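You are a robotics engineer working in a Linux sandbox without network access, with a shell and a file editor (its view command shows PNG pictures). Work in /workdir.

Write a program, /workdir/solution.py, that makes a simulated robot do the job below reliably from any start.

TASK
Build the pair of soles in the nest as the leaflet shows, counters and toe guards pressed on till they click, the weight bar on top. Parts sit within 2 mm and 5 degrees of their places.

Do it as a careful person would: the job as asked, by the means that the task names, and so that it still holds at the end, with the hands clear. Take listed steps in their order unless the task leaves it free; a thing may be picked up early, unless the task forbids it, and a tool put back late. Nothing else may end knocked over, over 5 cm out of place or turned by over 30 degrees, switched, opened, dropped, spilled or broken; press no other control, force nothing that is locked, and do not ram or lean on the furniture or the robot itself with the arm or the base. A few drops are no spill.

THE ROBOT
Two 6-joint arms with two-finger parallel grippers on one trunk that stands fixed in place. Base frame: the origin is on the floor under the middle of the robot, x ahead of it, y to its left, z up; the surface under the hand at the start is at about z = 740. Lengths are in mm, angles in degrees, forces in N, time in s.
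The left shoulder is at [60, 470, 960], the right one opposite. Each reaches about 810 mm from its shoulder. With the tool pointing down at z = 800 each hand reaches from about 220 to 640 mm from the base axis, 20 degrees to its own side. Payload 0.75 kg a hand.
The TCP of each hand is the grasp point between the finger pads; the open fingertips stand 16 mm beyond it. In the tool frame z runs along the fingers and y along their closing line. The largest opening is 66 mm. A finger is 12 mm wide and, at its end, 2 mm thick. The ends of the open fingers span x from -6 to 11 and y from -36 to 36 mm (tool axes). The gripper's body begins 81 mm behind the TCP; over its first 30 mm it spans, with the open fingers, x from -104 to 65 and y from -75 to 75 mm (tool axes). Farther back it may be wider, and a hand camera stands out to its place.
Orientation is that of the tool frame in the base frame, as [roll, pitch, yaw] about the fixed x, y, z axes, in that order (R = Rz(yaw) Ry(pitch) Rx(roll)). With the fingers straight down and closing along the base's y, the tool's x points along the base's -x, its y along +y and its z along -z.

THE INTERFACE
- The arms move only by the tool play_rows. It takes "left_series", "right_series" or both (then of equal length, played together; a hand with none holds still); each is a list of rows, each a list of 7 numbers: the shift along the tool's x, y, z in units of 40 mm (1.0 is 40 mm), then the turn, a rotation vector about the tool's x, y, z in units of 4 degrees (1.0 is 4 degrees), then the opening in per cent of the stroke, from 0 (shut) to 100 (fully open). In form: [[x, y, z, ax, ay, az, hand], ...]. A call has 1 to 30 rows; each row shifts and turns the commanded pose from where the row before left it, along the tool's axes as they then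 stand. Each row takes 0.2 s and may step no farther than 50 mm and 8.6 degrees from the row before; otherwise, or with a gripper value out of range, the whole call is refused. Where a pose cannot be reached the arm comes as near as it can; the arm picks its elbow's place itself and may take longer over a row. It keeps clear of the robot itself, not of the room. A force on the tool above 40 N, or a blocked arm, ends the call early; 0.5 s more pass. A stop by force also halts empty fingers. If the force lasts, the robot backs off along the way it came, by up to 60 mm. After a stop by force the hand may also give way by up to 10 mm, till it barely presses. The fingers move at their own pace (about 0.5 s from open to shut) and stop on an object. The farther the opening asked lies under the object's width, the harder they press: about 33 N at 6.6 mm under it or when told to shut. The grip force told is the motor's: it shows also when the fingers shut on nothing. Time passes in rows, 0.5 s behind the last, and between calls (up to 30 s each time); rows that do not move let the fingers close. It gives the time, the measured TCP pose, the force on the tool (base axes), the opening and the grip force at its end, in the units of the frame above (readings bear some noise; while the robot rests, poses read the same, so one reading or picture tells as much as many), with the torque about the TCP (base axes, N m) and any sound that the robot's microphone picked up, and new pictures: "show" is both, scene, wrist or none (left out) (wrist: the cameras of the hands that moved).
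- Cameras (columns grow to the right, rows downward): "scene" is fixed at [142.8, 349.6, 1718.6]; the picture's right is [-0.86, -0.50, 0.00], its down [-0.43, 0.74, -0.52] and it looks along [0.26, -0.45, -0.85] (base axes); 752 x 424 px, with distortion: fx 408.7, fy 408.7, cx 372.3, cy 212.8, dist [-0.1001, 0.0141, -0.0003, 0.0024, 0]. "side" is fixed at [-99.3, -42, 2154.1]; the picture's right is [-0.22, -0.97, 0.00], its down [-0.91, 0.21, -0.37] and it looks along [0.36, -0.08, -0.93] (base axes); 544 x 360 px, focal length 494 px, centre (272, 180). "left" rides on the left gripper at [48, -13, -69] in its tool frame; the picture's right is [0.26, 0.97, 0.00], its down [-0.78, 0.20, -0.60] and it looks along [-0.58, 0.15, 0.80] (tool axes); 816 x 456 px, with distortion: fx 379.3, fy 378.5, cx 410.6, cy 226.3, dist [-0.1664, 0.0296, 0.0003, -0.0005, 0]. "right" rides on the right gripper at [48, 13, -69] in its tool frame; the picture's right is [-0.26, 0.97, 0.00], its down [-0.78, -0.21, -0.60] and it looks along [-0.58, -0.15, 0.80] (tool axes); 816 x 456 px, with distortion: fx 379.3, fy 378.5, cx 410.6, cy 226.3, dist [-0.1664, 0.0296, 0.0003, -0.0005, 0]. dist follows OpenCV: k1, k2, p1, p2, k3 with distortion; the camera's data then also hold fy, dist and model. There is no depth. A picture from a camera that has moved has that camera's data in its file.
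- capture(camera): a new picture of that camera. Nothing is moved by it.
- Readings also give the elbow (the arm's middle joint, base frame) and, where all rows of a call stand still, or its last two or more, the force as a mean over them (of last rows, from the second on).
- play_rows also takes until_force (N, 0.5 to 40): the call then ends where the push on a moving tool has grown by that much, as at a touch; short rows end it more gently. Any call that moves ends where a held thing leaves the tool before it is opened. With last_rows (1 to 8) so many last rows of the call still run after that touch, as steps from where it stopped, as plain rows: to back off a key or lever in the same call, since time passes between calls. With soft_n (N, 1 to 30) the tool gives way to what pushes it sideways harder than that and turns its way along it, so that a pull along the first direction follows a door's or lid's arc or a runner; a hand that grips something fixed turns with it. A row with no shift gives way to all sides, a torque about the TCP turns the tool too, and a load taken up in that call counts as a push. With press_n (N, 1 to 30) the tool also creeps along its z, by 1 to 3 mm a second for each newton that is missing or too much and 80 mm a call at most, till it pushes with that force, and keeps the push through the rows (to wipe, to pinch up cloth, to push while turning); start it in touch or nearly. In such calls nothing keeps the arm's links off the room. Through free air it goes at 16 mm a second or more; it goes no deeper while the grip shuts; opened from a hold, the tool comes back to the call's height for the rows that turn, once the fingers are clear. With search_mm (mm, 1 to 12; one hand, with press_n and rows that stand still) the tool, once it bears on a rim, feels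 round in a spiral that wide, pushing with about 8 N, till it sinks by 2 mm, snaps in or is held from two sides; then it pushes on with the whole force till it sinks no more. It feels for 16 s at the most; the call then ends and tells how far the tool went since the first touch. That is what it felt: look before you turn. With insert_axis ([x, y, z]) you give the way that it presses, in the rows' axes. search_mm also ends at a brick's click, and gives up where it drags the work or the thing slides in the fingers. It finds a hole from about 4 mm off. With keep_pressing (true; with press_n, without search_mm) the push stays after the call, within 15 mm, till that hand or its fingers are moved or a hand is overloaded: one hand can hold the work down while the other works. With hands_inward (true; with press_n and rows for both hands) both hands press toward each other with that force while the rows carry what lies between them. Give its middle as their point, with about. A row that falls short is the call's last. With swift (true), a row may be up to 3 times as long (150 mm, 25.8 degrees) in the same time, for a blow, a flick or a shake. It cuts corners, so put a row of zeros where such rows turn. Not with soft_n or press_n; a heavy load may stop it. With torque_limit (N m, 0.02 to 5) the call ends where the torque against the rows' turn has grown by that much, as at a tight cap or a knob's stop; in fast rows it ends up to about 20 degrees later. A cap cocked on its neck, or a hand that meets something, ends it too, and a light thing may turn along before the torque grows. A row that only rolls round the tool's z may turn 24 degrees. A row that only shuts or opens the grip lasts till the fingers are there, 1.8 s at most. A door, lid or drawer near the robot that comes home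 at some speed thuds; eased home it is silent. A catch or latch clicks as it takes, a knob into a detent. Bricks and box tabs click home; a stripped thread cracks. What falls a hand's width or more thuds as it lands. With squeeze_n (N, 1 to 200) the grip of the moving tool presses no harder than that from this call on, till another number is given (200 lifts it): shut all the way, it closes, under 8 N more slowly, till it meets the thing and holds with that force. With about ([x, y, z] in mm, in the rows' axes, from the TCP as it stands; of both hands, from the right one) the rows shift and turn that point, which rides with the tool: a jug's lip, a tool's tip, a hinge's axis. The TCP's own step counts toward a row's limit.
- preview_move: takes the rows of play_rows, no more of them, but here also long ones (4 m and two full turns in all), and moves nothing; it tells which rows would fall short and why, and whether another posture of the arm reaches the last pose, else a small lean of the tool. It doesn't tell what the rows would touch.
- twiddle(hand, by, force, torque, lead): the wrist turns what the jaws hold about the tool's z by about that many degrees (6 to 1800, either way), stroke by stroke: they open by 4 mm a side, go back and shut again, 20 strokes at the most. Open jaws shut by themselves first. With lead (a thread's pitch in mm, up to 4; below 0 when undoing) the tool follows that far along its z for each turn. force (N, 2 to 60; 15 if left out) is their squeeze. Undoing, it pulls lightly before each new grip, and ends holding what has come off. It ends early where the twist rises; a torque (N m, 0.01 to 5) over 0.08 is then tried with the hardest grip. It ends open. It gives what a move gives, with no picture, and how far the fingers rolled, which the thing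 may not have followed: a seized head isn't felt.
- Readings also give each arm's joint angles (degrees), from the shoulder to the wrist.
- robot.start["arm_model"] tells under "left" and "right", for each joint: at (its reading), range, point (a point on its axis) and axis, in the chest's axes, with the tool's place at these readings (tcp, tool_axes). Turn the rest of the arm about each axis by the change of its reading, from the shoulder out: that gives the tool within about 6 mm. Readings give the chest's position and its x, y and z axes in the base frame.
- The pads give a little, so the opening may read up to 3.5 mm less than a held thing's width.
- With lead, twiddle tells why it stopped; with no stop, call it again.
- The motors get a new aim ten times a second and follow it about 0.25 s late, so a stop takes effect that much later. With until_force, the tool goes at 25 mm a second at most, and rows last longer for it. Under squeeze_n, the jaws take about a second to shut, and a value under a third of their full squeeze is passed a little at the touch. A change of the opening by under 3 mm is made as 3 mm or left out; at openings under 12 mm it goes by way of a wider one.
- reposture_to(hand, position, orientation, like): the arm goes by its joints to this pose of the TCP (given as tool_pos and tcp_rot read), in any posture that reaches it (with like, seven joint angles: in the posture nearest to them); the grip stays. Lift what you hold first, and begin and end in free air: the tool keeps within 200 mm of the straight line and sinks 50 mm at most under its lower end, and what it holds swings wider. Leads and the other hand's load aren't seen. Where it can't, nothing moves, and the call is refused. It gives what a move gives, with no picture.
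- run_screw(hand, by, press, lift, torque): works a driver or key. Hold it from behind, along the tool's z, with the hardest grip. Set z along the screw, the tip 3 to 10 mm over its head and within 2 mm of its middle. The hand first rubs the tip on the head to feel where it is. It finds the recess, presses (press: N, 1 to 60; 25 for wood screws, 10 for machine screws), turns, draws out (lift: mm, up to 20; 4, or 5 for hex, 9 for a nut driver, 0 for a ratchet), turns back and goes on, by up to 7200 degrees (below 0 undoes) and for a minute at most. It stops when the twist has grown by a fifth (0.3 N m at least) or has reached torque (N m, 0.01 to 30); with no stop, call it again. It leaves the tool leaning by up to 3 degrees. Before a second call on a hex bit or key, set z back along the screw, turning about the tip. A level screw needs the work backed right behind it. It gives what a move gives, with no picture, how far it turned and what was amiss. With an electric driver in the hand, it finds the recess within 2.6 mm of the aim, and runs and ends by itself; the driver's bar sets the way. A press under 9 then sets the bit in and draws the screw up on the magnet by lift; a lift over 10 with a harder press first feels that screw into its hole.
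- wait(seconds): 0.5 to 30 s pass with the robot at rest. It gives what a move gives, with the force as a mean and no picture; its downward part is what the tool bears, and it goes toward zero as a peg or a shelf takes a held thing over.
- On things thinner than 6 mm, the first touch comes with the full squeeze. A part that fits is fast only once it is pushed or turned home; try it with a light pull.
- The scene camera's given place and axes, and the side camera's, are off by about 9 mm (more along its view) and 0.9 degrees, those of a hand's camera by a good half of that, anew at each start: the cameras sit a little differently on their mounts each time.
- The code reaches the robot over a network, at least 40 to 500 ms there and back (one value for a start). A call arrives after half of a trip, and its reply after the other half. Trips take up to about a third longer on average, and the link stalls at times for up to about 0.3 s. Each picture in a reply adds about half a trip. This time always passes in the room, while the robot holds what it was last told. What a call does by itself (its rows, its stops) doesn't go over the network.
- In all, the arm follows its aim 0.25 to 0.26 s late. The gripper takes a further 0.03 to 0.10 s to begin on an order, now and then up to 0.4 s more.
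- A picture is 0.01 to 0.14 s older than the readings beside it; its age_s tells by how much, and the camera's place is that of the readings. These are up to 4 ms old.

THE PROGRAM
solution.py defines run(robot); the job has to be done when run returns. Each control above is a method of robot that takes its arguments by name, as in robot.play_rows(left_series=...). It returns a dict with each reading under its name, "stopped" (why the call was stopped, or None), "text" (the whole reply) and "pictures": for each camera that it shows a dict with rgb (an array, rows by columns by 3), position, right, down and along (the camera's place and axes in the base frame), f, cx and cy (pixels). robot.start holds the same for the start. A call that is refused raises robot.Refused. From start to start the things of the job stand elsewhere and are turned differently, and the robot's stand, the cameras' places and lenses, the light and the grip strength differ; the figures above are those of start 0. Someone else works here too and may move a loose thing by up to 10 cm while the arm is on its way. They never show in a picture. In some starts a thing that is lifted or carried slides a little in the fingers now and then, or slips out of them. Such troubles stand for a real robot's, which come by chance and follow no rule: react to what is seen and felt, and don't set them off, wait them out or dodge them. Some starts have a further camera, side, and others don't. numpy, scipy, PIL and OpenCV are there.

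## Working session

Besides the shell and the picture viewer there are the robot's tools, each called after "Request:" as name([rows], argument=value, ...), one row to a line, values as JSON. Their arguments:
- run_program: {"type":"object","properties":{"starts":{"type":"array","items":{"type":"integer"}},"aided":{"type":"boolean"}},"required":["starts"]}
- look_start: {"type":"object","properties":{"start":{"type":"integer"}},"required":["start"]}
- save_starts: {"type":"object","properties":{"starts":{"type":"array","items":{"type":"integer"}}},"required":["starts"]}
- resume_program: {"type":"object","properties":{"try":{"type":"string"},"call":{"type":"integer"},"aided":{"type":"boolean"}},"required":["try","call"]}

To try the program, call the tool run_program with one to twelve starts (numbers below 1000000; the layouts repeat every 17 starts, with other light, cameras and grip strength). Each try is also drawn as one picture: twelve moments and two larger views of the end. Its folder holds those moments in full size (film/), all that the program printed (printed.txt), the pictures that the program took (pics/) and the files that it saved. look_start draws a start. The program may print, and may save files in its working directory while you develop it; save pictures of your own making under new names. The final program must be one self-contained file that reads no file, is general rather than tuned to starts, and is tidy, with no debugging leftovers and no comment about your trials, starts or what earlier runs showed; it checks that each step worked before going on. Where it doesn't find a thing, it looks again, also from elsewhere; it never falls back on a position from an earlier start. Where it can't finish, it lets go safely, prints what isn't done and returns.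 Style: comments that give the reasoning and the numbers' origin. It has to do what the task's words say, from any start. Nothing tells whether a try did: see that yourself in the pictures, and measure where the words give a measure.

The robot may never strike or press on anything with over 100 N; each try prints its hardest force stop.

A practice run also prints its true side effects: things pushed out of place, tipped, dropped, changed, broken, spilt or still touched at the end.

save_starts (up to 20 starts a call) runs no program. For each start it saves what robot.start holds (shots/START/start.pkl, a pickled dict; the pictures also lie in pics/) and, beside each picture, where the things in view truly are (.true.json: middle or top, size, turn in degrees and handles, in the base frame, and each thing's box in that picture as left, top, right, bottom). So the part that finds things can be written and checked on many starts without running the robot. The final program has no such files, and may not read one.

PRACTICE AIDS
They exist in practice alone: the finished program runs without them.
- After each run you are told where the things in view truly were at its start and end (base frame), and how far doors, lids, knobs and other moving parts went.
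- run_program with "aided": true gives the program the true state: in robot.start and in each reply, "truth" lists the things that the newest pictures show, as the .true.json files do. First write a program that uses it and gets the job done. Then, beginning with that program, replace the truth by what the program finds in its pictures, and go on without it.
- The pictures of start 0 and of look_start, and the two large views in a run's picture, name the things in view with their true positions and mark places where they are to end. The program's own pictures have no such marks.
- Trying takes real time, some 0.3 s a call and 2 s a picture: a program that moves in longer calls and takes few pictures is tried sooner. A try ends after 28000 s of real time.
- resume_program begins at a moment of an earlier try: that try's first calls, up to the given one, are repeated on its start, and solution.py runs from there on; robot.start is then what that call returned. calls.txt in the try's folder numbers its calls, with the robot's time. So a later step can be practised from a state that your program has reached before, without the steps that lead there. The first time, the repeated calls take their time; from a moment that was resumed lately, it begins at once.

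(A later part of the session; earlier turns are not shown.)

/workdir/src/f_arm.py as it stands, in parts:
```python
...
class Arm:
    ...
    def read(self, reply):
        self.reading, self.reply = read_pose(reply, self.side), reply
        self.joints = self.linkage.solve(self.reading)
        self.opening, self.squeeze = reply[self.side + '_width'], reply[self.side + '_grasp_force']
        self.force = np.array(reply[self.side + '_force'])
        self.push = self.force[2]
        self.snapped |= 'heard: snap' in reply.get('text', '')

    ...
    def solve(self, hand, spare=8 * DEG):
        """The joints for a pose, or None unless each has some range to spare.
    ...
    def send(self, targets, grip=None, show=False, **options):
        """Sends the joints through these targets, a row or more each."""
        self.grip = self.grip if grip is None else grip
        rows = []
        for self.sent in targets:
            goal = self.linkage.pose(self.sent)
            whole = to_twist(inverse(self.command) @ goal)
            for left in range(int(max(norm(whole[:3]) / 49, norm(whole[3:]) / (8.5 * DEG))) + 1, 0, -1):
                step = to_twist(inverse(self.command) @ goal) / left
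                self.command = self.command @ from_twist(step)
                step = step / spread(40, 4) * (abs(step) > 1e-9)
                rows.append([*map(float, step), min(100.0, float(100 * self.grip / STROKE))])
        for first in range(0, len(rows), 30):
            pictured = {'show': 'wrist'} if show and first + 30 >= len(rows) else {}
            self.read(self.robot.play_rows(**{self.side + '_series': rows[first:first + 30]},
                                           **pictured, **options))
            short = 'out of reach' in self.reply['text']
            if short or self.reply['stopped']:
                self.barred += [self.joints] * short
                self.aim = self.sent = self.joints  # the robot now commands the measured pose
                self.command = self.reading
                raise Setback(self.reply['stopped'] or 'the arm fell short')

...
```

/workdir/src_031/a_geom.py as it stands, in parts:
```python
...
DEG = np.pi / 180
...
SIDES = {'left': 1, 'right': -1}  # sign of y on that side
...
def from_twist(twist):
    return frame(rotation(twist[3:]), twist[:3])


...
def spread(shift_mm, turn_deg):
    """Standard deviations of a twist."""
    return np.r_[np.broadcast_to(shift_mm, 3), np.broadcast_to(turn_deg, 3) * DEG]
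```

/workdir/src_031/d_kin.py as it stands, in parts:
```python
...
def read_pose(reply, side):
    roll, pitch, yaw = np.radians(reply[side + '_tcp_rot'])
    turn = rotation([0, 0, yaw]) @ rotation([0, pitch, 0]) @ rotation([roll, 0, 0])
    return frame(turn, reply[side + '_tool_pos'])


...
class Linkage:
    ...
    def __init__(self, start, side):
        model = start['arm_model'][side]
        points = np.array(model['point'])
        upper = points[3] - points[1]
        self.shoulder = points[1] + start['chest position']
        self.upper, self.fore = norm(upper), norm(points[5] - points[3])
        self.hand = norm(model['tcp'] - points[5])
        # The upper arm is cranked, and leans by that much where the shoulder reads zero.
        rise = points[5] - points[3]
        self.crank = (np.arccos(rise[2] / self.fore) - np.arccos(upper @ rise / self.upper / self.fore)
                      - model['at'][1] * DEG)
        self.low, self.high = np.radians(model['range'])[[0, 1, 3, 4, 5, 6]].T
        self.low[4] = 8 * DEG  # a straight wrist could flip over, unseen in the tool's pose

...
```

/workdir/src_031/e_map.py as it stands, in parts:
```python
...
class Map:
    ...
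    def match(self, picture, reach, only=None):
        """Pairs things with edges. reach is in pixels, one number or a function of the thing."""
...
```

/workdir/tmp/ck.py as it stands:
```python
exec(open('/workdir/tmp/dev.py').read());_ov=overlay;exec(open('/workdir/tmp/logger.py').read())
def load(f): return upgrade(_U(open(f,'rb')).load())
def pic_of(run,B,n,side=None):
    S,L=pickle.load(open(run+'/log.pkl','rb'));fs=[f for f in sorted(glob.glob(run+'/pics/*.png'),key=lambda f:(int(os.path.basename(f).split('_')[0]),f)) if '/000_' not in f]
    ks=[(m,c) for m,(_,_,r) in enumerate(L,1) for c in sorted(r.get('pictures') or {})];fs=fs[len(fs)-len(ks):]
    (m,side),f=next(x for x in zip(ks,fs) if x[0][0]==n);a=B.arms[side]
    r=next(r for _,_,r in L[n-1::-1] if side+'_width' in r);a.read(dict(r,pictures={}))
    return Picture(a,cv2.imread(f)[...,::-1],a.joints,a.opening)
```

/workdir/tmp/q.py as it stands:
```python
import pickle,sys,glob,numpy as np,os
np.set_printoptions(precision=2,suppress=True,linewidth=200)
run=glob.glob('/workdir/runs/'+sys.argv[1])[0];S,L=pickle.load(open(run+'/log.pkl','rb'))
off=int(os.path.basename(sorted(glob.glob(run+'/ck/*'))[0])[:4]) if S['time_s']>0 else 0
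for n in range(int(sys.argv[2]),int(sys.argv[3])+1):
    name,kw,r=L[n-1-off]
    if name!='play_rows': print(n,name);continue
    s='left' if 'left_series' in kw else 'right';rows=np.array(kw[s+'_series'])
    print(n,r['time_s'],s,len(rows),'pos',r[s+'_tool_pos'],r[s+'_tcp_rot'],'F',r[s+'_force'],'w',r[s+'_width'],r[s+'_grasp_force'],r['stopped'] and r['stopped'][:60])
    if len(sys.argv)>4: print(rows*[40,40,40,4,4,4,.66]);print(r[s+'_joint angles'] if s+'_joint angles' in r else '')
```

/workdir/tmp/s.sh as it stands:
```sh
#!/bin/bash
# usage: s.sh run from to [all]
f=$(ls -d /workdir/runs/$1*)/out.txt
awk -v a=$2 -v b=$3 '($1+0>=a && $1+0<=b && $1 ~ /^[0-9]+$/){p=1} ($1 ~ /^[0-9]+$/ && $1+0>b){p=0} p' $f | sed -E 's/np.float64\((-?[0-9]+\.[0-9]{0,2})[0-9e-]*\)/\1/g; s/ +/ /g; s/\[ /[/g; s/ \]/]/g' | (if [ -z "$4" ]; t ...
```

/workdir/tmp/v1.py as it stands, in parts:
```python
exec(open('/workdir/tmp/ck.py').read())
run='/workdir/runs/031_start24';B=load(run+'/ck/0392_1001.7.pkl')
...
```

```bash
cd /workdir && bash tmp/s.sh 031_start18 381 389 all; cat > tmp/w1.py <<'E'
import glob,re
for f in sorted(glob.glob('/workdir/runs/031_start*/out.txt')):
    cur=None
    for l in open(f):
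        l=re.sub(' +',' ',l)
        m=re.search(r'(toe guard|heel counter) (left|right) \[.* (left|right) (-?[\d.]+)',l)
        if m: cur=dict(n=m.group(1)[:3]+m.group(2)[0],arm=m.group(3)[0],p=m.group(4),held=[]);continue
        if not cur: continue
        if ' grip ' in l: cur['g']=l.split()[3]
        m=re.search(r'held \((\d+), (\d+)\) \[(.*?)\] ([\d.]+)',l)
        if m: cur['held'].append((int(m.group(1)),int(m.group(2)),[float(x) for x in m.group(3).split()],m.group(4)))
        m=re.search(r' down \[.*?\].*\[(.*?)\]',l)
        if m: cur['down']=m.group(1).split()
        m=re.search(r'after \(.*?\) \[.*?\] \[(.*?)\]',l)
        if m and cur['held']:
            a=m.group(1).split();h=cur['held']
            print(f[-10:-8],cur['n'],cur['arm'],cur['p'],'grip',cur['g'],'op',h[-1][3],'first',h[0][2][3:],'sup %.2f'%(h[-2][0]/h[-2][1]),h[-2][1],'down y,yaw',cur['down'][1],cur['down'][5],'END y,yaw',a[1],a[5]);cur=None
E
python tmp/w1.py
```

```text
 381 882 after (80, 80) [1.31 0.08] [0.69 -0.7 -0.27 -1.68 0.5 1.24] [372.73 -137.21 757.66]
 381 882 RESULT ball pad right True
 381 882 toe guard left [525.29 -81.2 740.14] cost 4.75 right -28.0
 382 885 view (36, 38) [0.01 -0.23 0.02 0.01 0. -0.38] [525.32 -81.43 740.16]
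 383 887 view (33, 38) [-0.43 -0.58 0.02 0.01 0.01 -0.28] [524.93 -82.04 740.18]
 383 887 servo [0.75 -0.68] 1.05 -1.17 0.09
 385 890 dip -1.56 -0.6
 386 892 grip 4.2 3.4 29.9 [1.1 0.65 -0.86] 0.7
 388 896 held (28, 43) [-1.1 -0.52 0.05 0.02 2.27 5.83] 4.2 [-0.16 -0.03 0.07 0.02 0.03 -0.02]
 388 896 servo [3.38 3.3] 9.06 12.16 1.41
 389 898 servo [-2.22 1.12] 2.61 1.92 0.24
18 toel r -28.0 grip 4.2 op 4.2 first [0.02, 2.27, 5.83] sup 0.77 35 down y,yaw 0.66 0.06 END y,yaw -0.18 -4.2
18 toer r 0.0 grip 3.4 op 3.4 first [0.08, -0.3, 1.72] sup 0.91 23 down y,yaw 0.15 0.11 END y,yaw 0.19 1.02
18 heel l 10.0 grip 3.4 op 3.4 first [-0.07, -0.46, -0.53] sup 0.98 45 down y,yaw -1.03 0.27 END y,yaw -0.52 -0.58
18 heer r -10.0 grip 3.4 op 3.4 first [-1.29, -0.53, -0.41] sup 0.81 48 down y,yaw 0.91 0.22 END y,yaw 0.59 1.46
22 toel r -28.0 grip 3.8 op 3.6 first [-0.24, 0.63, 4.89] sup 0.80 46 down y,yaw 1.11 -0.68 END y,yaw 0.25 -2.43
22 toer r 10.0 grip 3.4 op 3.4 first [-0.15, 0.24, -0.06] sup 0.80 54 down y,yaw 0.54 0.39 END y,yaw 0.27 -0.07
22 heel l -20.0 grip 3.4 op 3.4 first [0.53, -0.08, 2.15] sup 0.96 49 down y,yaw -0.69 -0.09 END y,yaw -0.26 -0.08
22 heer r 0.0 grip 3.4 op 3.4 first [0.25, 0.23, -1.44] sup 0.83 47 down y,yaw 0.9 0.63 END y,yaw 0.5 0.16
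23 toel l -20.0 grip 3.2 op 3.2 first [0.83, -0.63, -0.88] sup 0.87 23 down y,yaw -0.09 0.21 END y,yaw -0.67 -1.08
23 toer r 28.0 grip 4.2 op 4.2 first [-0.16, 1.49, -2.14] sup 0.81 32 down y,yaw -0.07 -1.16 END y,yaw 0.19 0.83
23 heel l 0.0 grip 3.5 op 3.5 first [-0.29, -0.03, -0.32] sup 0.77 44 down y,yaw -0.28 -0.62 END y,yaw 0.45 0.46
23 heer r -10.0 grip 3.5 op 3.5 first [0.58, -0.75, -1.26] sup 1.00 39 down y,yaw 0.99 0.13 END y,yaw 0.25 -0.54
25 toel l -28.0 grip 3.2 op 3.2 first [0.43, 1.33, 0.09] sup 1.00 33 down y,yaw 0.22 -0.34 END y,yaw -0.47 0.33
25 toer r 0.0 grip 3.2 op 3.2 first [-0.9, 0.36, 0.55] sup 0.81 36 down y,yaw 0.62 -0.5 END y,yaw -0.51 -0.23
25 heel l 0.0 grip 3.4 op 3.4 first [0.01, -0.09, 0.7] sup 0.75 40 down y,yaw 0.08 -0.34 END y,yaw -0.51 0.11
25 heer r 20.0 grip 3.6 op 3.6 first [-0.83, -1.42, 3.28] sup 0.79 39 down y,yaw 0.39 0.33 END y,yaw -0.41 1.63
28 toel l -20.0 grip 3.1 op 3.1 first [0.8, 0.12, 0.39] sup 0.97 34 down y,yaw -0.89 -0.02 END y,yaw 0.96 0.11
28 toer r -10.0 grip 3.4 op 3.4 first [0.65, 0.97, -2.71] sup 0.98 45 down y,yaw 1.01 -0.17 END y,yaw 0.62 -0.97
28 heel l -10.0 grip 3.4 op 3.4 first [0.75, 0.37, 1.36] sup 0.72 43 down y,yaw -1.81 -0.19 END y,yaw 0.4 -1.16
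28 heer r 0.0 grip 3.4 op 3.4 first [-0.02, -0.12, 0.23] sup 1.00 39 down y,yaw 0.35 0.37 END y,yaw 0.36 0.4
30 toel r -35.0 grip 3.9 op 3.6 first [-1.87, 3.38, 0.11] sup 0.86 21 down y,yaw 0.09 -0.53 END y,yaw -0.29 -0.54
30 toer r 0.0 grip 3.3 op 3.3 first [-0.92, 1.04, 1.31] sup 1.00 17 down y,yaw 1.42 0.38 END y,yaw -0.04 -0.36
30 heel l 0.0 grip 3.3 op 3.3 first [0.02, 0.16, 1.37] sup 0.77 43 down y,yaw -0.88 0.41 END y,yaw 0.78 -0.19
30 heer r 0.0 grip 3.6 op 3.3 first [-0.31, -0.8, 1.36] sup 0.97 35 down y,yaw -0.64 0.58 END y,yaw -0.26 0.19
32 toel r -20.0 grip 3.5 op 3.5 first [0.33, 0.36, 3.13] sup 0.90 21 down y,yaw 1.47 1.13 END y,yaw 0.37 2.16
32 toer r -20.0 grip 3.1 op 3.1 first [-0.28, 0.13, 2.05] sup 0.87 30 down y,yaw -0.17 0.41 END y,yaw 0.14 -0.07
32 heel l 10.0 grip 3.5 op 3.1 first [-0.48, -2.08, -4.24] sup 0.97 38 down y,yaw 0.33 0. END y,yaw -0.01 0.29
32 heer r 0.0 grip 3.1 op 3.1 first [0.72, 0.11, 1.57] sup 1.00 35 down y,yaw 0.31 -0.08 END y,yaw -0.35 -0.3
33 toel l -28.0 grip 3.3 op 3.3 first [2.07, 0.34, 0.08] sup 0.80 44 down y,yaw -0.48 -0.31 END y,yaw -0.64 0.81
33 toer l 28.0 grip 4.4 op 4.2 first [-0.31, -0.15, 0.01] sup 0.82 49 down y,yaw 0.32 -1.2 END y,yaw -0.94 -1.77
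33 heel l -28.0 grip 3.5 op 3.5 first [0.64, -1.01, -2.62] sup 0.93 56 down y,yaw -0.89 -0.16 END y,yaw -0.51 -0.4
33 heer r 0.0 grip 3.7 op 3.7 first [-0.94, 0.07, 2.62] sup 1.00 49 down y,yaw 2.06 0.39 END y,yaw 0.16 0.99
34 toel r -28.0 grip 3.6 op 3.5 first [-0.79, 2.22, 0.62] sup 0.95 37 down y,yaw -0.24 -0.23 END y,yaw 0.29 -0.62
34 toer r -20.0 grip 3.3 op 3.3 first [-0.58, 1.62, 1.62] sup 0.83 36 down y,yaw -0.28 0.17 END y,yaw 0.49 0.15
34 heel r 0.0 grip 3.7 op 3.6 first [-0.48, -0.03, -1.58] sup 0.90 61 down y,yaw -0.13 0.03 END y,yaw -0.03 -0.18
34 heer r -35.0 grip 3.4 op 3.3 first [0.03, -2.89, -0.24] sup 0.76 34 down y,yaw 0.6 -0.56 END y,yaw 0.09 -0.28
```

```bash
cd /workdir && python - <<'E'
import cv2,numpy as np
ims=[cv2.imread('/workdir/runs/031_start18/o/%04d.jpg'%n)[:300,200:700] for n in (388,395,399,402)]
ims=[cv2.resize(i,None,fx=1.6,fy=1.6,interpolation=cv2.INTER_CUBIC) for i in ims]
cv2.imwrite('/workdir/tmp/a.png',np.vstack([np.hstack(ims[:2]),np.hstack(ims[2:])]))
E
```

```text
(no output)
```

View /workdir/tmp/a.png

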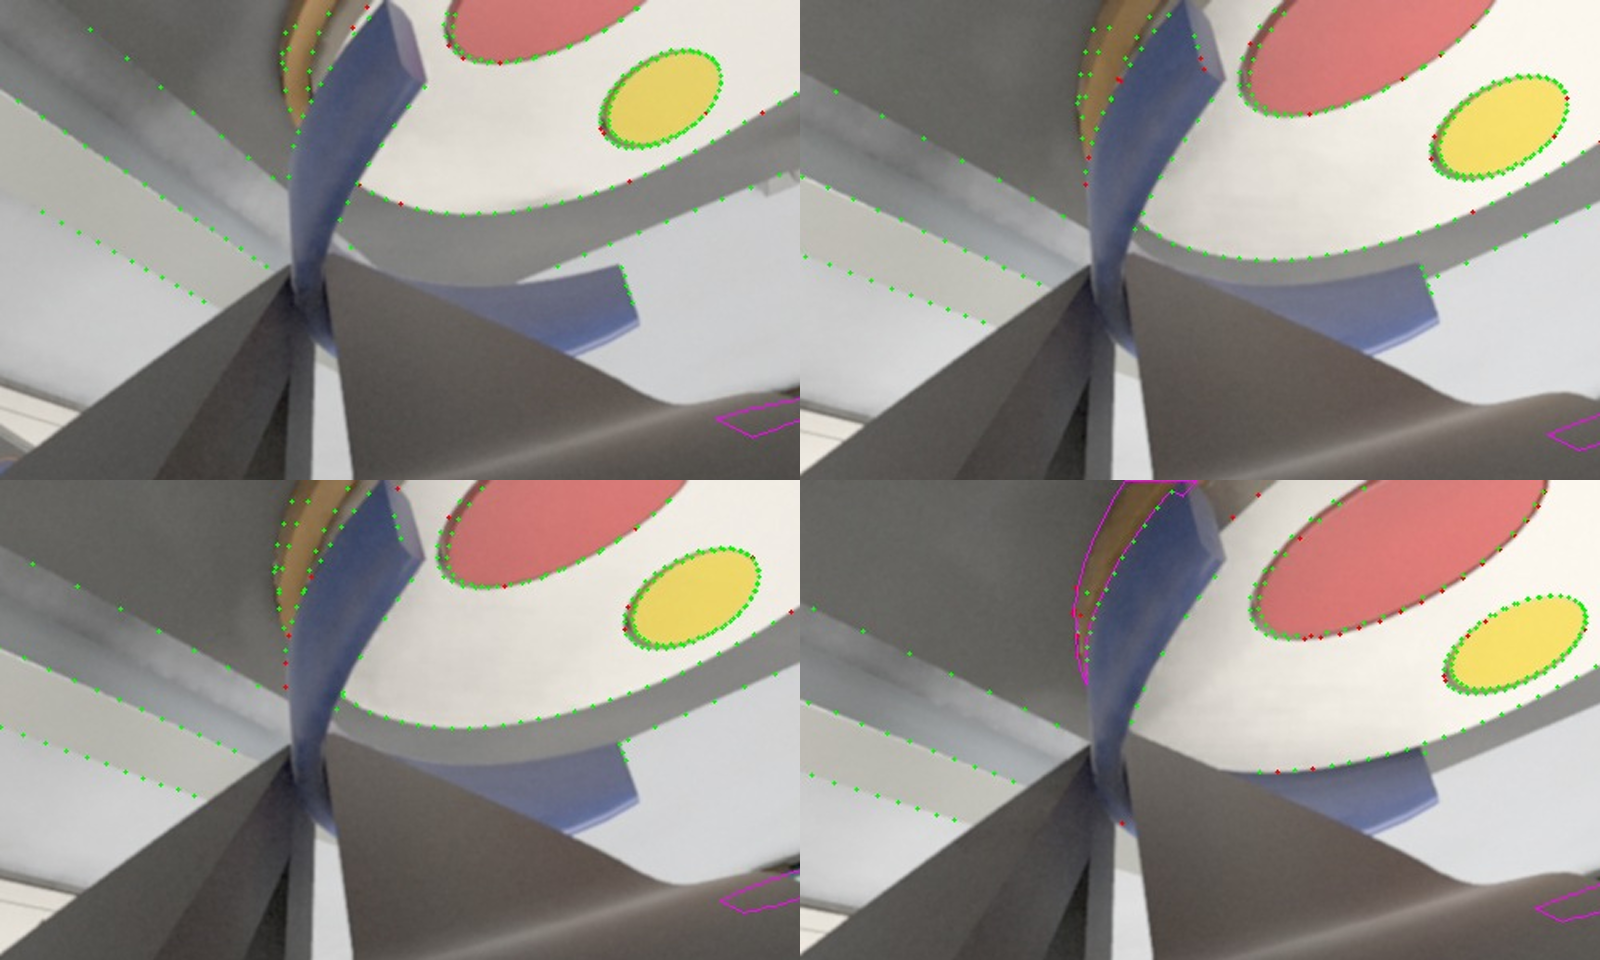

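```bash
cd /workdir && grep -n "insole left" runs/031_start28/out.txt | head -20; bash tmp/s.sh 031_start28 447 462 all; python tmp/q.py 031_start28 447 460; python - <<'E'
import pickle
S,L=pickle.load(open('/workdir/runs/031_start28/log.pkl','rb'))
for n in (449,450,451): print(L[n-1][2]['text'][:900],'\n')
E
```

```text
465: 447  1095 insole left [289.95 365.88 749.19] cost 1.3 left 0.0
489: 471  1153 insole left [289.66 365.32 749.26] cost 1.37 left 0.0
513: 494  1208 insole left [290.48 365.37 749.28] cost 3.31 left 0.0
537: 517  1263 insole left [289.58 365.24 749.32] cost 3.37 left 0.0
561: 540  1318 insole left [289.97 365.45 749.32] cost 5.32 left 0.0
585: 563  1373 insole left [289.88 365.4  749.34] cost 5.38 left 0.0
609: 586  1428 insole left [290.16 365.3  749.34] cost 7.31 left 0.0
633: 609  1482 insole left [289.84 365.27 749.36] cost 7.38 left 0.0
657: 632  1537 insole left [289.76 365.33 749.35] cost 7.46 left 20.0
681: 654  1587 insole left [290.62 365.38 749.35] cost 8.9 left -20.0
705: 677  1641 insole left [289.8  365.23 749.37] cost 9.24 left -20.0
729: 700  1697 insole left [290.81 365.39 749.39] cost 9.31 left 0.0
731: 701  1699 insole left [290.81 365.39 749.39] cost 9.37 left 0.0
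769: 733  1764 RESULT insole left True
 447 1095 after (125, 169) [0.64 0.14] [0.25 0.36 -0.11 -0.43 -0.16 0.4] [255.03 -106.28 757.95]
 447 1095 RESULT heel counter right True
 447 1095 insole left [289.95 365.88 749.19] cost 1.3 left 0.0
 450 1107 view (79, 80) [-0.25 -0.35 0.04 -0.07 0.03 0.04] [289.69 365.54 749.22]
 451 1109 view (82, 83) [-0.03 -0.22 0.04 -0.17 0.02 -0.07] [289.66 365.32 749.26]
 451 1109 servo [-8.46 0.89] 8.55 -12.9 0.81
 452 1112 servo [-8.09 2.58] 8.75 -10.78 0.9
 453 1114 servo [-7.75 3.19] 8.64 -7.47 0.98
 454 1116 servo [-8.59 3.81] 9.57 -6.33 0.98
 455 1118 servo [-7.54 3.5] 8.57 -5.94 0.98
 456 1120 servo [-7.07 3.5] 8.14 -4.61 0.98
 457 1122 servo [-7.27 3.29] 8.28 -4.11 0.98
 458 1124 servo [-8.55 4.04] 9.75 -4.84 1.07
 459 1127 servo [-8.47 5.17] 10.21 -4.93 1.07
 460 1129 servo [-9. 5.56] 10.78 -3.81 1.07
 461 1131 servo [-8.19 5.23] 9.92 -4.14 1.07
 462 1134 servo [-9.88 4.7] 11.16 -4.18 0.98
447 1094.6 right 21 pos [253.5, -125.8, 869.5] [-179.4, -0.6, -90.8] F [2.7, 4.3, 2.5] w 65.4 0.0 None
448 1098.9 right 15 pos [320.3, -521.7, 997.1] [179.5, -1.1, 177.7] F [-5.1, 1.9, -3.6] w 65.4 0.0 None
449 1105.7 left 30 pos [269.8, 377.0, 804.6] [179.6, 0.1, -0.7] F [1.7, -0.6, 5.1] w 51.1 0.1 None
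450 1106.6 left 1 pos [269.6, 376.6, 804.4] [179.6, 0.1, -0.7] F [2.0, 0.5, 2.7] w 51.1 0.0 None
451 1109.0 left 7 pos [272.1, 370.7, 764.8] [179.5, -0.9, -0.7] F [-2.0, 2.2, -0.2] w 51.1 0.0 None
452 1111.5 left 7 pos [271.6, 369.1, 766.9] [179.4, -1.4, -1.2] F [2.2, -0.5, 0.2] w 51.1 0.1 None
453 1113.7 left 7 pos [271.2, 368.5, 770.2] [179.3, -1.6, -1.2] F [-0.2, 1.1, -0.1] w 51.1 0.1 None
454 1115.8 left 7 pos [271.9, 367.9, 771.3] [179.3, -2.1, -1.0] F [-1.3, 2.2, 1.1] w 51.1 0.1 None
455 1118.0 left 7 pos [270.9, 368.2, 771.7] [179.3, -1.9, -1.2] F [-0.9, -0.1, 0.8] w 51.1 0.0 None
456 1120.2 left 7 pos [270.4, 368.2, 773.0] [179.3, -2.0, -1.2] F [-2.4, 2.4, -0.3] w 51.1 0.0 None
457 1122.3 left 7 pos [270.6, 368.4, 773.5] [179.3, -2.0, -1.3] F [-5.7, 3.1, 1.1] w 51.1 0.2 None
458 1124.5 left 7 pos [271.8, 367.7, 772.8] [179.2, -2.3, -1.3] F [-2.4, 2.0, 1.1] w 51.1 0.2 None
459 1126.7 left 7 pos [271.7, 366.6, 772.7] [179.2, -2.4, -1.3] F [-3.0, 2.8, 0.1] w 51.1 0.0 None
460 1128.9 left 7 pos [272.2, 366.2, 773.8] [179.2, -2.5, -1.1] F [-4.6, 3.8, 3.3] w 51.1 0.0 None
time_s: 1105.7
left_tool_pos: [269.8, 377.0, 804.6]
left_tcp_rot: [179.6, 0.1, -0.7]
left_force: [1.7, -0.6, 5.1]
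left_wrist_torque: [0.12, 0.23, -0.01]
left_width: 51.1
left_grasp_force: 0.1
left_joint angles: [23.6, 1.8, 0.0, 146.0, 0.8, 32.1, -157.8]
left_elbow: [123.0, 441.9, 1257.9]
right_tool_pos: [320.8, -522.3, 998.2]
right_tcp_rot: [179.5, -1.0, 177.7]
right_force: [-3.0, 1.0, -3.5]
right_wrist_torque: [-0.11, -0.22, -0.02]
right_width: 65.4
right_grasp_force: 0.0
right_joint angles: [-11.6, -15.5, 0.0, 118.4, 0.4, 78.2, -9.4]
right_elbow: [38.0, -465.0, 1264.9]
left joints allow a turn about the tool's z of: [10.0, -330.0]
chest position: [0.1, -0.0, 960.1]
chest axes: [[1.0, 0.0, 0.0], [0.0, 1.0, 0.0], [0.0, 0.0, 1.0]] 

time_s: 1106.6
left_tool_pos: [269.6, 376.6, 804.4]
left_tcp_rot: [179.6, 0.1, -0.7]
left_force: [2.0, 0.5, 2.7]
left_wrist_torque: [-0.02, 0.12, 0.05]
left_width: 51.1
left_grasp_force: 0.0
left_joint angles: [23.7, 1.8, 0.0, 146.0, 0.7, 32.0, -157.6]
left_elbow: [123.0, 441.9, 1257.9]
right_tool_pos: [320.8, -522.3, 998.3]
right_tcp_rot: [179.5, -1.0, 177.7]
right_force: [-3.9, 1.0, -1.5]
right_wrist_torque: [0.0, -0.13, -0.01]
right_width: 65.4
right_grasp_force: 0.0
right_joint angles: [-11.6, -15.5, 0.0, 118.4, 0.4, 78.2, -9.4]
right_elbow: [38.0, -465.0, 1264.9]
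left joints allow a turn about the tool's z of: [10.0, -330.0]
chest position: [0.1, -0.0, 960.1]
chest axes: [[1.0, 0.0, 0.0], [0.0, 1.0, 0.0], [0.0, 0.0, 1.0]] 

time_s: 1109.0
left_tool_pos: [272.1, 370.7, 764.8]
left_tcp_rot: [179.5, -0.9, -0.7]
left_force: [-2.0, 2.2, -0.2]
left_wrist_torque: [-0.14, -0.21, 0.04]
left_width: 51.1
left_grasp_force: 0.0
left_joint angles: [25.0, 11.4, 0.0, 146.4, 0.2, 21.1, -156.0]
left_elbow: [167.0, 420.2, 1242.1]
right_tool_pos: [321.0, -522.3, 998.4]
right_tcp_rot: [179.5, -1.0, 177.7]
right_force: [-3.2, 0.8, -1.4]
right_wrist_torque: [-0.03, -0.11, -0.01]
right_width: 65.4
right_grasp_force: 0.1
right_joint angles: [-11.6, -15.4, 0.0, 118.3, 0.4, 78.2, -9.4]
right_elbow: [38.0, -465.0, 1264.9]
left joints allow a turn about the tool's z of: [20.0, -330.0]
chest position: [0.1, -0.0, 960.1]
chest axes: [[1.0, 0.0, 0.0], [0.0, 1.0, 0.0], [0.0, 0.0, 1.0]] 
```

```bash
cd /workdir && cat > tmp/w2.py <<'E'
exec(open('/workdir/tmp/ck.py').read())
S,L=pickle.load(open('/workdir/runs/031_start28/log.pkl','rb'))
print(S['arm_model']['left']['range'])
B=load('/workdir/runs/031_start28/ck/'+sorted(os.listdir('/workdir/runs/031_start28/ck'))[0]);a=B.arms['left'];print(a.linkage.low/DEG,a.linkage.high/DEG)
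def replay(run):
    S,L=pickle.load(open(run+'/log.pkl','rb'));cmd={s:read_pose(S,s) for s in SIDES};out=[]
    for n,(name,kw,r) in enumerate(L,1):
        for s in SIDES:
            if s+'_series' in kw:
                for row in kw[s+'_series']: cmd[s]=cmd[s]@from_twist(np.array(row[:6])*spread(40,4))
                lk=B.arms[s].linkage
                out.append((n,s,lk.solve(cmd[s])/DEG,lk.solve(read_pose(r,s))/DEG,r))
                if r['stopped'] or 'out of reach' in r['text']: cmd[s]=read_pose(r,s)
    return out
for n,s,c,m,r in replay('/workdir/runs/031_start28'):
    if 449<=n<=458 or 700<=n<=706 or n in(412,413): print(n,s,c,m,m-c,r[s+'_joint angles'])
for run in sorted(glob.glob('/workdir/runs/031_*')):
    o=replay(run)
    print(run[-2:],'max elbow',max(m[2] for n,s,c,m,r in o), [(n,round(c[2],1),round(m[2],1)) for n,s,c,m,r in o if c[2]>143][:12])
    for n,s,c,m,r in o:
        if 'out of reach' in r['text']: print('   ',n,s,c,m,[l for l in r['text'].split('\n') if 'out of reach' in l], r[s+'_tool_pos'])
E
python tmp/w2.py
```

```text
[[-175.0, 175.0], [-104.0, 70.0], [0.0, 0.0], [2.0, 178.0], [-175.0, 175.0], [-105.0, 126.0], [-175.0, 175.0]]
[-175. -104.    2. -175.    8. -175.] [175.  70. 178. 175. 126. 175.]
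412 left [-72.73  44.06  80.99   8.18  50.8  -49.83] [-72.91  41.56  80.57   9.06  50.48 -50.29] [-0.18 -2.51 -0.42  0.88 -0.32 -0.46] [72.9, 41.6, 0.0, 80.6, -9.0, 50.5, 50.1]
413 left [-72.91  41.56  80.57   9.06  50.48 -50.29] [-72.97  41.52  80.61   9.09  50.35 -50.36] [-0.06 -0.04  0.04  0.03 -0.14 -0.08] [73.0, 41.6, 0.0, 80.6, -9.1, 50.4, 50.3]
449 left [-26.36  -1.16 143.57   0.59  38.55 153.6 ] [-23.56   1.82 145.93  -0.76  32.2  157.78] [ 2.8   2.97  2.36 -1.35 -6.35  4.18] [23.6, 1.8, 0.0, 146.0, 0.8, 32.1, -157.8]
450 left [-26.36  -1.61 143.3    0.54  38.85 153.68] [-23.67   1.86 145.94  -0.77  32.14 157.67] [ 2.69  3.46  2.64 -1.3  -6.71  3.99] [23.7, 1.8, 0.0, 146.0, 0.7, 32.0, -157.6]
451 left [-27.38   7.1  144.67   1.52  27.62 152.01] [-25.03  11.38 146.5   -0.24  21.09 155.9 ] [ 2.36  4.28  1.83 -1.76 -6.53  3.89] [25.0, 11.4, 0.0, 146.4, 0.2, 21.1, -156.0]
452 left [-27.76   6.23 144.91   1.67  27.83 151.86] [-25.53  10.71 146.8    0.08  20.96 155.6 ] [ 2.23  4.48  1.89 -1.58 -6.87  3.74] [25.5, 10.7, 0.0, 146.8, -0.1, 20.9, -155.6]
453 left [-28.     5.73 145.01   1.91  27.98 151.45] [-25.7    9.81 146.96   0.07  21.48 155.44] [ 2.3   4.08  1.95 -1.84 -6.5   3.99] [25.7, 9.8, 0.0, 146.9, 0.0, 21.5, -155.5]
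454 left [-28.17   5.44 145.04   2.16  28.08 151.21] [-25.95   9.48 147.09   0.69  21.23 154.42] [ 2.22  4.05  2.05 -1.47 -6.85  3.21] [26.0, 9.5, 0.0, 147.1, -0.8, 21.2, -154.4]
455 left [-28.25   5.26 145.03   2.16  28.13 151.07] [-25.91   9.33 147.17   0.43  21.48 154.9 ] [ 2.33  4.08  2.14 -1.73 -6.65  3.83] [26.0, 9.3, 0.0, 147.2, -0.6, 21.5, -154.8]
456 left [-28.33   5.15 144.98   2.27  28.17 150.98] [-26.     8.93 147.31   0.55  21.65 154.7 ] [ 2.33  3.78  2.33 -1.72 -6.52  3.72] [26.1, 8.9, 0.0, 147.3, -0.7, 21.6, -154.6]
457 left [-28.39   5.08 144.88   2.33  28.19 150.93] [-25.93   8.82 147.28   0.53  21.79 154.89] [ 2.45  3.74  2.41 -1.8  -6.4   3.96] [26.0, 8.8, 0.0, 147.3, -0.7, 21.8, -154.8]
458 left [-28.47   5.05 144.78   2.39  28.2  150.9 ] [-25.99   9.04 147.23   0.64  21.31 154.73] [ 2.48  3.99  2.45 -1.75 -6.89  3.84] [26.0, 9.0, 0.0, 147.2, -0.7, 21.3, -154.8]
700 left [ -35.24    1.69  155.56   83.4     9.31 -116.31] [ -35.05    6.44  158.8   130.84   11.36 -163.57] [  0.19   4.75   3.23  47.44   2.04 -47.26] [35.1, 6.4, 0.0, 158.8, -130.2, 11.3, 163.0]
701 left [-25.92  -5.22 142.42  -3.02  35.25 157.77] [-30.59 -11.87 158.81  73.32   2.11 -93.05] [  -4.67   -6.65   16.39   76.33  -33.15 -250.82] [30.6, -11.8, 0.0, 158.7, -69.9, 2.1, 89.6]
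702 left [-25.64  -4.4  141.48  -2.82  35.09 -22.07] [-25.44  -5.49 140.81  -3.7   36.43 -21.01] [ 0.2  -1.09 -0.67 -0.88  1.34  1.07] [25.4, -5.4, 0.0, 140.8, 3.8, 36.5, 20.8]
703 left [-25.75   7.06 144.65  -0.88  23.89 -24.16] [-25.52   5.78 144.06  -2.51  25.3  -22.2 ] [ 0.23 -1.29 -0.59 -1.62  1.42  1.96] [25.5, 5.8, 0.0, 144.0, 2.5, 25.4, 22.1]
704 left [-25.82   8.12 145.49   0.34  24.04 -25.47] [-25.9    6.74 145.19  -0.69  25.17 -24.55] [-0.07 -1.38 -0.29 -1.03  1.12  0.92] [25.9, 6.8, 0.0, 145.1, 0.7, 25.3, 24.5]
705 left [-25.73   8.8  145.88   0.84  24.26 -25.86] [-25.71   7.42 145.2   -0.43  25.63 -24.41] [ 0.02 -1.37 -0.68 -1.28  1.38  1.45] [25.7, 7.5, 0.0, 145.2, 0.4, 25.6, 24.4]
706 left [-25.71   9.2  146.27   1.24  24.28 -26.3 ] [-25.52   8.31 145.93  -0.14  25.18 -24.79] [ 0.19 -0.89 -0.34 -1.38  0.9   1.51] [25.5, 8.3, 0.0, 145.9, 0.3, 25.3, 24.6]
18 max elbow 151.27200857386077 [(259, np.float64(143.1), np.float64(143.1)), (260, np.float64(143.1), np.float64(143.1)), (261, np.float64(143.1), np.float64(143.1)), (262, np.float64(143.1), np.float64(143.1)), (521, np.float64(150.7), np.float64(150.7)), (522, np.float64(151.4), np.float64(151.3))]
    522 left [ -53.47   11.53  151.45   95.52   19.3  -136.49] [ -53.72    7.52  151.27   87.2    19.21 -128.18] ["left hand out of reach, approached as far as the arm can: row 3 (row 3: the arm would meet the robot's body; short by 4.0 mm and 0.0 degrees)"] [274.0, 289.5, 793.0]
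22 max elbow 145.1829026411461 [(441, np.float64(145.0), np.float64(145.0)), (442, np.float64(145.4), np.float64(145.2)), (443, np.float64(145.4), np.float64(145.2)), (444, np.float64(145.0), np.float64(145.0)), (445, np.float64(145.0), np.float64(144.9)), (446, np.float64(145.0), np.float64(144.7)), (447, np.float64(145.3), np.float64(145.1))]
23 max elbow 138.75491509853023 []
24 max elbow 145.83647959148874 [(252, np.float64(145.5), np.float64(145.0)), (253, np.float64(146.3), np.float64(145.6)), (254, np.float64(146.3), np.float64(145.6)), (255, np.float64(146.4), np.float64(145.7)), (256, np.float64(146.4), np.float64(145.8)), (257, np.float64(146.4), np.float64(145.8)), (258, np.float64(146.5), np.float64(145.8))]
25 max elbow 146.6056362115686 [(139, np.float64(143.9), np.float64(143.7)), (140, np.float64(143.9), np.float64(143.8)), (141, np.float64(143.9), np.float64(143.7)), (142, np.float64(143.9), np.float64(143.7)), (143, np.float64(143.6), np.float64(143.5)), (479, np.float64(145.2), np.float64(145.0)), (480, np.float64(144.9), np.float64(145.0)), (481, np.float64(146.4), np.float64(146.6)), (482, np.float64(146.4), np.float64(146.6)), (483, np.float64(146.4), np.float64(146.6)), (484, np.float64(146.4), np.float64(146.6)), (485, np.float64(146.1), np.float64(146.5))]
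28 max elbow 158.97871410334795 [(449, np.float64(143.6), np.float64(145.9)), (450, np.float64(143.3), np.float64(145.9)), (451, np.float64(144.7), np.float64(146.5)), (452, np.float64(144.9), np.float64(146.8)), (453, np.float64(145.0), np.float64(147.0)), (454, np.float64(145.0), np.float64(147.1)), (455, np.float64(145.0), np.float64(147.2)), (456, np.float64(145.0), np.float64(147.3)), (457, np.float64(144.9), np.float64(147.3)), (458, np.float64(144.8), np.float64(147.2)), (459, np.float64(144.7), np.float64(147.2)), (460, np.float64(144.6), np.float64(147.1))]
    412 left [-72.73  44.06  80.99   8.18  50.8  -49.83] [-72.91  41.56  80.57   9.06  50.48 -50.29] ["left hand out of reach, approached as far as the arm can: row 1 (row 1: the arm would meet the robot's body; short by 5.0 mm and 1.0 degrees)"] [237.4, -24.1, 789.1]
    413 left [-72.91  41.56  80.57   9.06  50.48 -50.29] [-72.97  41.52  80.61   9.09  50.35 -50.36] ["left hand out of reach, approached as far as the arm can: row 1 (row 1: the arm can't take that pose from this posture; short by 0.0 mm and 3.0 degrees)"] [237.0, -24.6, 789.3]
    701 left [-25.92  -5.22 142.42  -3.02  35.25 157.77] [-30.59 -11.87 158.81  73.32   2.11 -93.05] ["left hand out of reach, approached as far as the arm can: row 5 (row 5: the arm can't take that pose from this posture; short by 5.0 mm and 6.0 degrees)"] [293.8, 340.0, 846.0]
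30 max elbow 148.85412628578334 [(422, np.float64(147.8), np.float64(147.5)), (423, np.float64(149.0), np.float64(148.8)), (424, np.float64(149.0), np.float64(148.9)), (425, np.float64(149.0), np.float64(148.8)), (426, np.float64(149.0), np.float64(148.8)), (427, np.float64(149.0), np.float64(148.8)), (428, np.float64(148.7), np.float64(148.8))]
32 max elbow 155.19424524679053 [(503, np.float64(153.7), np.float64(153.3)), (504, np.float64(155.1), np.float64(154.5)), (505, np.float64(155.2), np.float64(154.7)), (506, np.float64(155.3), np.float64(154.6)), (507, np.float64(154.4), np.float64(154.8)), (508, np.float64(155.0), np.float64(155.2)), (509, np.float64(145.9), np.float64(146.1)), (510, np.float64(147.3), np.float64(147.4)), (511, np.float64(147.3), np.float64(147.6)), (512, np.float64(147.2), np.float64(147.6)), (513, np.float64(147.2), np.float64(147.6)), (514, np.float64(147.1), np.float64(147.5))]
    506 left [ -51.38   10.58  155.29   83.49   25.72 -144.05] [ -50.88    7.12  154.6    76.54   26.69 -137.96] ["left hand out of reach, approached as far as the arm can: row 2 (row 2: the arm would meet the robot's body; short by 4.0 mm and 1.0 degrees)"] [270.7, 349.3, 789.5]
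    508 left [ -50.96   10.75  154.99   84.08   25.93 -145.33] [ -52.06    4.21  155.19   71.19   26.21 -130.19] ["left hand out of reach, approached as far as the arm can: row 3 (row 3: the arm would meet the robot's body; short by 7.0 mm and 0.0 degrees)"] [263.3, 345.2, 796.3]
33 max elbow 139.03138703280683 []
34 max elbow 142.25153270992902 []
```

```bash
cd /workdir && cat >> tmp/w2.py <<'E'
print('----')
for run,a,b in (('28',402,416),('28',440,449),('18',520,530),('32',503,513)):
    S,L=pickle.load(open('/workdir/runs/031_start'+run+'/log.pkl','rb'))
    for n,s,c,m,r in replay('/workdir/runs/031_start'+run):
        if a<=n<=b and s=='left': print(run,n,len(L[n-1][1]['left_series']),m,m-c,r['left_force'],r['left_tool_pos'],r['stopped'],'OOR'*('out of reach' in r['text']))
S,L=pickle.load(open('/workdir/runs/031_start28/log.pkl','rb'))
for n in (412,413): print(L[n-1][1],'\n',[l for l in L[n-1][2]['text'].split('\n') if not re.match(r'(left_|right_|chest|time)',l)])
E
sed -i '1s/^/import re\n/' tmp/w2.py; python tmp/w2.py | sed -n '/----/,$p'; bash tmp/s.sh 031_start28 405 415 all
```

```text
----
28 403 3 [-73.09  40.96  80.36   9.67  51.95 -50.45] [-0.1   0.16  0.45  0.58  0.04 -0.59] [-2.2, 5.7, 0.0] [237.4, -22.2, 795.2] None 
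28 404 3 [-73.09  41.11  80.14   9.65  52.16 -50.43] [-0.11  0.19  0.23  0.55  0.25 -0.57] [-0.6, 1.8, -0.2] [237.4, -22.4, 794.8] None 
28 405 4 [-72.95  41.53  80.32   9.1   50.82 -50.22] [-0.18  0.25  0.08  0.57  0.2  -0.39] [1.6, -7.0, 6.1] [237.4, -24.6, 790.4] None 
28 406 3 [-72.91  41.41  80.58   9.01  50.59 -50.04] [-0.14 -0.01  0.35  0.48 -0.04 -0.21] [-3.5, 9.4, 2.4] [237.3, -24.1, 790.3] None 
28 407 3 [-72.89  41.42  80.54   8.94  50.55 -50.07] [-0.12 -0.13  0.31  0.41 -0.07 -0.24] [-2.1, 5.7, 1.9] [237.4, -24.4, 790.4] None 
28 408 3 [-72.88  41.5   80.37   8.88  50.91 -49.91] [-0.11 -0.17  0.13  0.35  0.28 -0.09] [-1.4, 3.7, 3.4] [237.3, -24.0, 790.3] None 
28 409 3 [-72.9   41.52  80.38   8.98  50.82 -50.01] [-0.14 -0.29  0.15  0.45  0.2  -0.18] [-1.1, 4.1, 2.8] [237.4, -24.2, 790.2] None 
28 410 3 [-72.9   41.52  80.38   8.98  50.82 -50.01] [-0.14 -0.32  0.15  0.45  0.2  -0.18] [-0.2, -1.0, 3.8] [237.4, -24.2, 790.2] None 
28 411 2 [-72.88  41.55  80.5    9.05  50.56 -50.24] [-0.14 -2.02 -0.32  0.79 -0.2  -0.41] [1.4, -6.0, 14.3] [237.7, -24.2, 789.5] None 
28 412 2 [-72.91  41.56  80.57   9.06  50.48 -50.29] [-0.18 -2.51 -0.42  0.88 -0.32 -0.46] [2.3, -7.1, 19.7] [237.4, -24.1, 789.1] None OOR
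28 413 1 [-72.97  41.52  80.61   9.09  50.35 -50.36] [-0.06 -0.04  0.04  0.03 -0.14 -0.08] [-1.6, 2.2, -0.5] [237.0, -24.6, 789.3] None OOR
28 414 10 [-69.13  33.56  82.47  -0.23  63.76 -46.13] [ 0.11 -0.64  5.9   0.21 -5.31  0.28] [-0.1, 1.7, -0.1] [232.5, 15.8, 845.8] None 
28 415 20 [-65.77  34.26  80.91  -0.39  64.64  62.2 ] [ 0.2  -0.82  6.41  0.   -5.96  0.49] [0.3, -2.2, 0.4] [260.2, 22.4, 847.2] None 
28 416 20 [ 13.79 -12.61 119.32  -2.29  75.18  14.39] [ 3.21  1.64  4.53 -1.49 -5.24  3.83] [-1.7, -1.0, -0.4] [327.5, 527.7, 980.1] None 
28 449 30 [-23.56   1.82 145.93  -0.76  32.2  157.78] [ 2.8   2.97  2.36 -1.35 -6.35  4.18] [1.7, -0.6, 5.1] [269.8, 377.0, 804.6] None 
18 521 14 [ -53.78   -1.6   150.65   65.15   21.91 -104.73] [-0.24 -0.66 -0.05  0.42 -0.11 -0.99] [0.5, -2.5, 1.4] [276.5, 289.0, 829.3] None 
18 522 7 [ -53.72    7.52  151.27   87.2    19.21 -128.18] [-0.25 -4.01 -0.17 -8.32 -0.1   8.31] [-0.4, -2.2, 2.7] [274.0, 289.5, 793.0] None OOR
18 523 30 [-38.09   4.79 136.07   1.56  37.85 149.58] [-0.06  0.01 -0.   -0.14  0.26  0.02] [2.4, -0.6, 4.4] [281.2, 300.9, 821.7] None 
18 524 3 [-38.13   5.16 136.38   1.41  37.1  150.35] [-0.1   0.34  0.44 -0.29 -0.11  0.78] [0.3, -1.0, 2.7] [280.3, 300.9, 818.9] None 
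18 525 7 [-38.26  13.72 137.33   1.61  27.42 149.42] [-0.09  0.49  0.22 -0.35  0.14  0.42] [1.4, -1.0, 0.5] [281.2, 298.9, 775.2] None 
18 526 7 [-38.29  13.66 137.34   2.2   27.41 148.97] [-0.16  0.55  0.3   0.04  0.22  0.12] [2.5, -1.4, 1.0] [281.9, 299.4, 775.5] None 
18 527 4 [-38.19  13.67 137.38   1.6   26.61 149.8 ] [-0.07  0.56  0.35 -0.55  0.12  0.95] [-4.8, 3.2, 0.5] [283.4, 297.5, 775.4] None 
18 528 4 [-38.24  15.35 137.32   2.23  25.24 148.66] [-0.07  0.52  0.4  -0.41  0.28  0.58] [-0.3, 1.2, 1.0] [283.6, 298.1, 767.5] None 
18 529 1 [-38.28  15.35 137.35   2.62  24.97 148.17] [-0.11  0.51  0.43 -0.03  0.    0.1 ] [-1.1, 0.7, 1.2] [284.4, 297.9, 767.5] None 
18 530 3 [-38.36  10.22 137.12   3.07  30.24 147.22] [-0.17  0.48  0.48 -0.04 -0.01 -0.1 ] [-0.7, 0.0, 0.3] [284.8, 299.0, 792.7] None 
32 503 14 [ -51.68   -3.7   153.34   54.66   30.03 -114.22] [-0.27 -0.57 -0.32 -0.46  0.08  0.07] [-0.5, 3.5, -0.5] [266.2, 340.7, 826.0] None 
32 504 7 [ -50.39    9.16  154.49   83.     25.31 -143.99] [ 0.65 -0.7  -0.66 -0.34 -0.26  0.1 ] [4.4, -3.5, -2.1] [273.2, 345.4, 782.7] None 
32 505 7 [ -50.95    9.15  154.67   83.99   26.08 -144.82] [ 0.34 -1.09 -0.56  0.33  0.28 -0.55] [8.6, 3.7, 7.3] [273.6, 345.4, 783.8] None 
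32 506 7 [ -50.88    7.12  154.6    76.54   26.69 -137.96] [ 0.5  -3.46 -0.69 -6.95  0.96  6.09] [17.8, -4.4, -14.2] [270.7, 349.3, 789.5] None OOR
32 507 8 [ -52.16   -3.41  154.82   55.56   29.07 -111.39] [-0.73 -1.03  0.38 -0.81 -0.48  2.57] [0.6, 1.1, 2.4] [258.6, 344.9, 820.1] None 
32 508 7 [ -52.06    4.21  155.19   71.19   26.21 -130.19] [ -1.1   -6.53   0.2  -12.89   0.29  15.15] [1.2, -2.4, 4.1] [263.3, 345.2, 796.3] None OOR
32 509 11 [-37.19  -0.51 146.13  10.81  31.98 -58.93] [ 0.35  0.75  0.23 -0.35 -0.12  0.99] [-2.0, 0.2, 0.4] [260.3, 343.0, 814.5] None 
32 510 7 [-37.41   9.28 147.44  19.36  20.75 -68.68] [ 0.34  0.89  0.11 -0.37 -0.19  0.74] [-1.3, 1.0, 1.0] [263.6, 343.9, 773.0] None 
32 511 7 [-37.59   8.67 147.56  19.45  20.57 -68.5 ] [ 0.3   0.7   0.25 -0.24 -0.35  0.76] [-3.6, 1.1, 1.3] [264.4, 342.2, 775.3] None 
32 512 7 [-37.56   8.44 147.58  19.02  20.83 -68.24] [ 0.39  0.65  0.35 -0.64 -0.18  0.98] [1.0, -0.3, -1.5] [264.0, 342.4, 776.1] None 
32 513 4 [-37.59   8.43 147.57  19.64  20.05 -68.36] [ 0.37  0.64  0.34 -0.36 -0.21  0.97] [0.4, -0.3, 2.1] [266.2, 340.4, 776.4] None 
{'left_series': [[0.07212211962722108, 0.047006414291291064, 0.12295287730747191, -0.11396768457437573, 0.13571669399456263, 0.004268452618298281, 0.0], [0.0, -0.0, 0.0, 0.0, -0.0, -0.0, 0.0]]} 
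 ["left hand out of reach, approached as far as the arm can: row 1 (row 1: the arm would meet the robot's body; short by 5.0 mm and 1.0 degrees)", "left joints allow a turn about the tool's z of: [80.0, -70.0]", 'heard: snap']
{'left_series': [[0.0, 0.0, 0.0, 0.0, -0.0, -0.0, 29.39393939393939]]} 
 ["left hand out of reach, approached as far as the arm can: row 1 (row 1: the arm can't take that pose from this posture; short by 0.0 mm and 3.0 degrees)", "left joints allow a turn about the tool's z of: [220.0, -120.0]"]
 405 1006 held (29, 38) [0.06 0.11 0.01 0.05 -0.08 0.17] 3.4 [0.84 0.77 -1.29 -0.01 -0.01 0.01]
 405 1006 down [1.94 0.96] 6.1 [-0.24 -1.81 0.82 -0.15 -0.13 -0.19]
 406 1008 dip 0.97 2.4
 407 1010 dip 1.07 1.9
 408 1011 dip 0.97 3.4
 409 1013 dip 0.87 2.8
 410 1014 dip 0.87 3.8
 411 1015 press 0 14 [1.4 -6. 14.3] [240.32 -28.47 792.11] [-0.91 0.02 -0.01] False
 ## heard: snap
 412 1016 let go [1.47 -0.39] [-0.32 -1.36 -0.54 -0.24 -0.08 -0.11]
 413 1018 SETBACK the arm fell short
 415 1026 after (160, 178) [1.15 0.39] [-0.31 0.4 0.17 0.4 0.18 -1.16] [255. -4.54 758.11]
 415 1026 RESULT heel counter left True
 415 1026 heel counter right [445.66 -370.87 740.11] cost 1.55 right 0.0
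```

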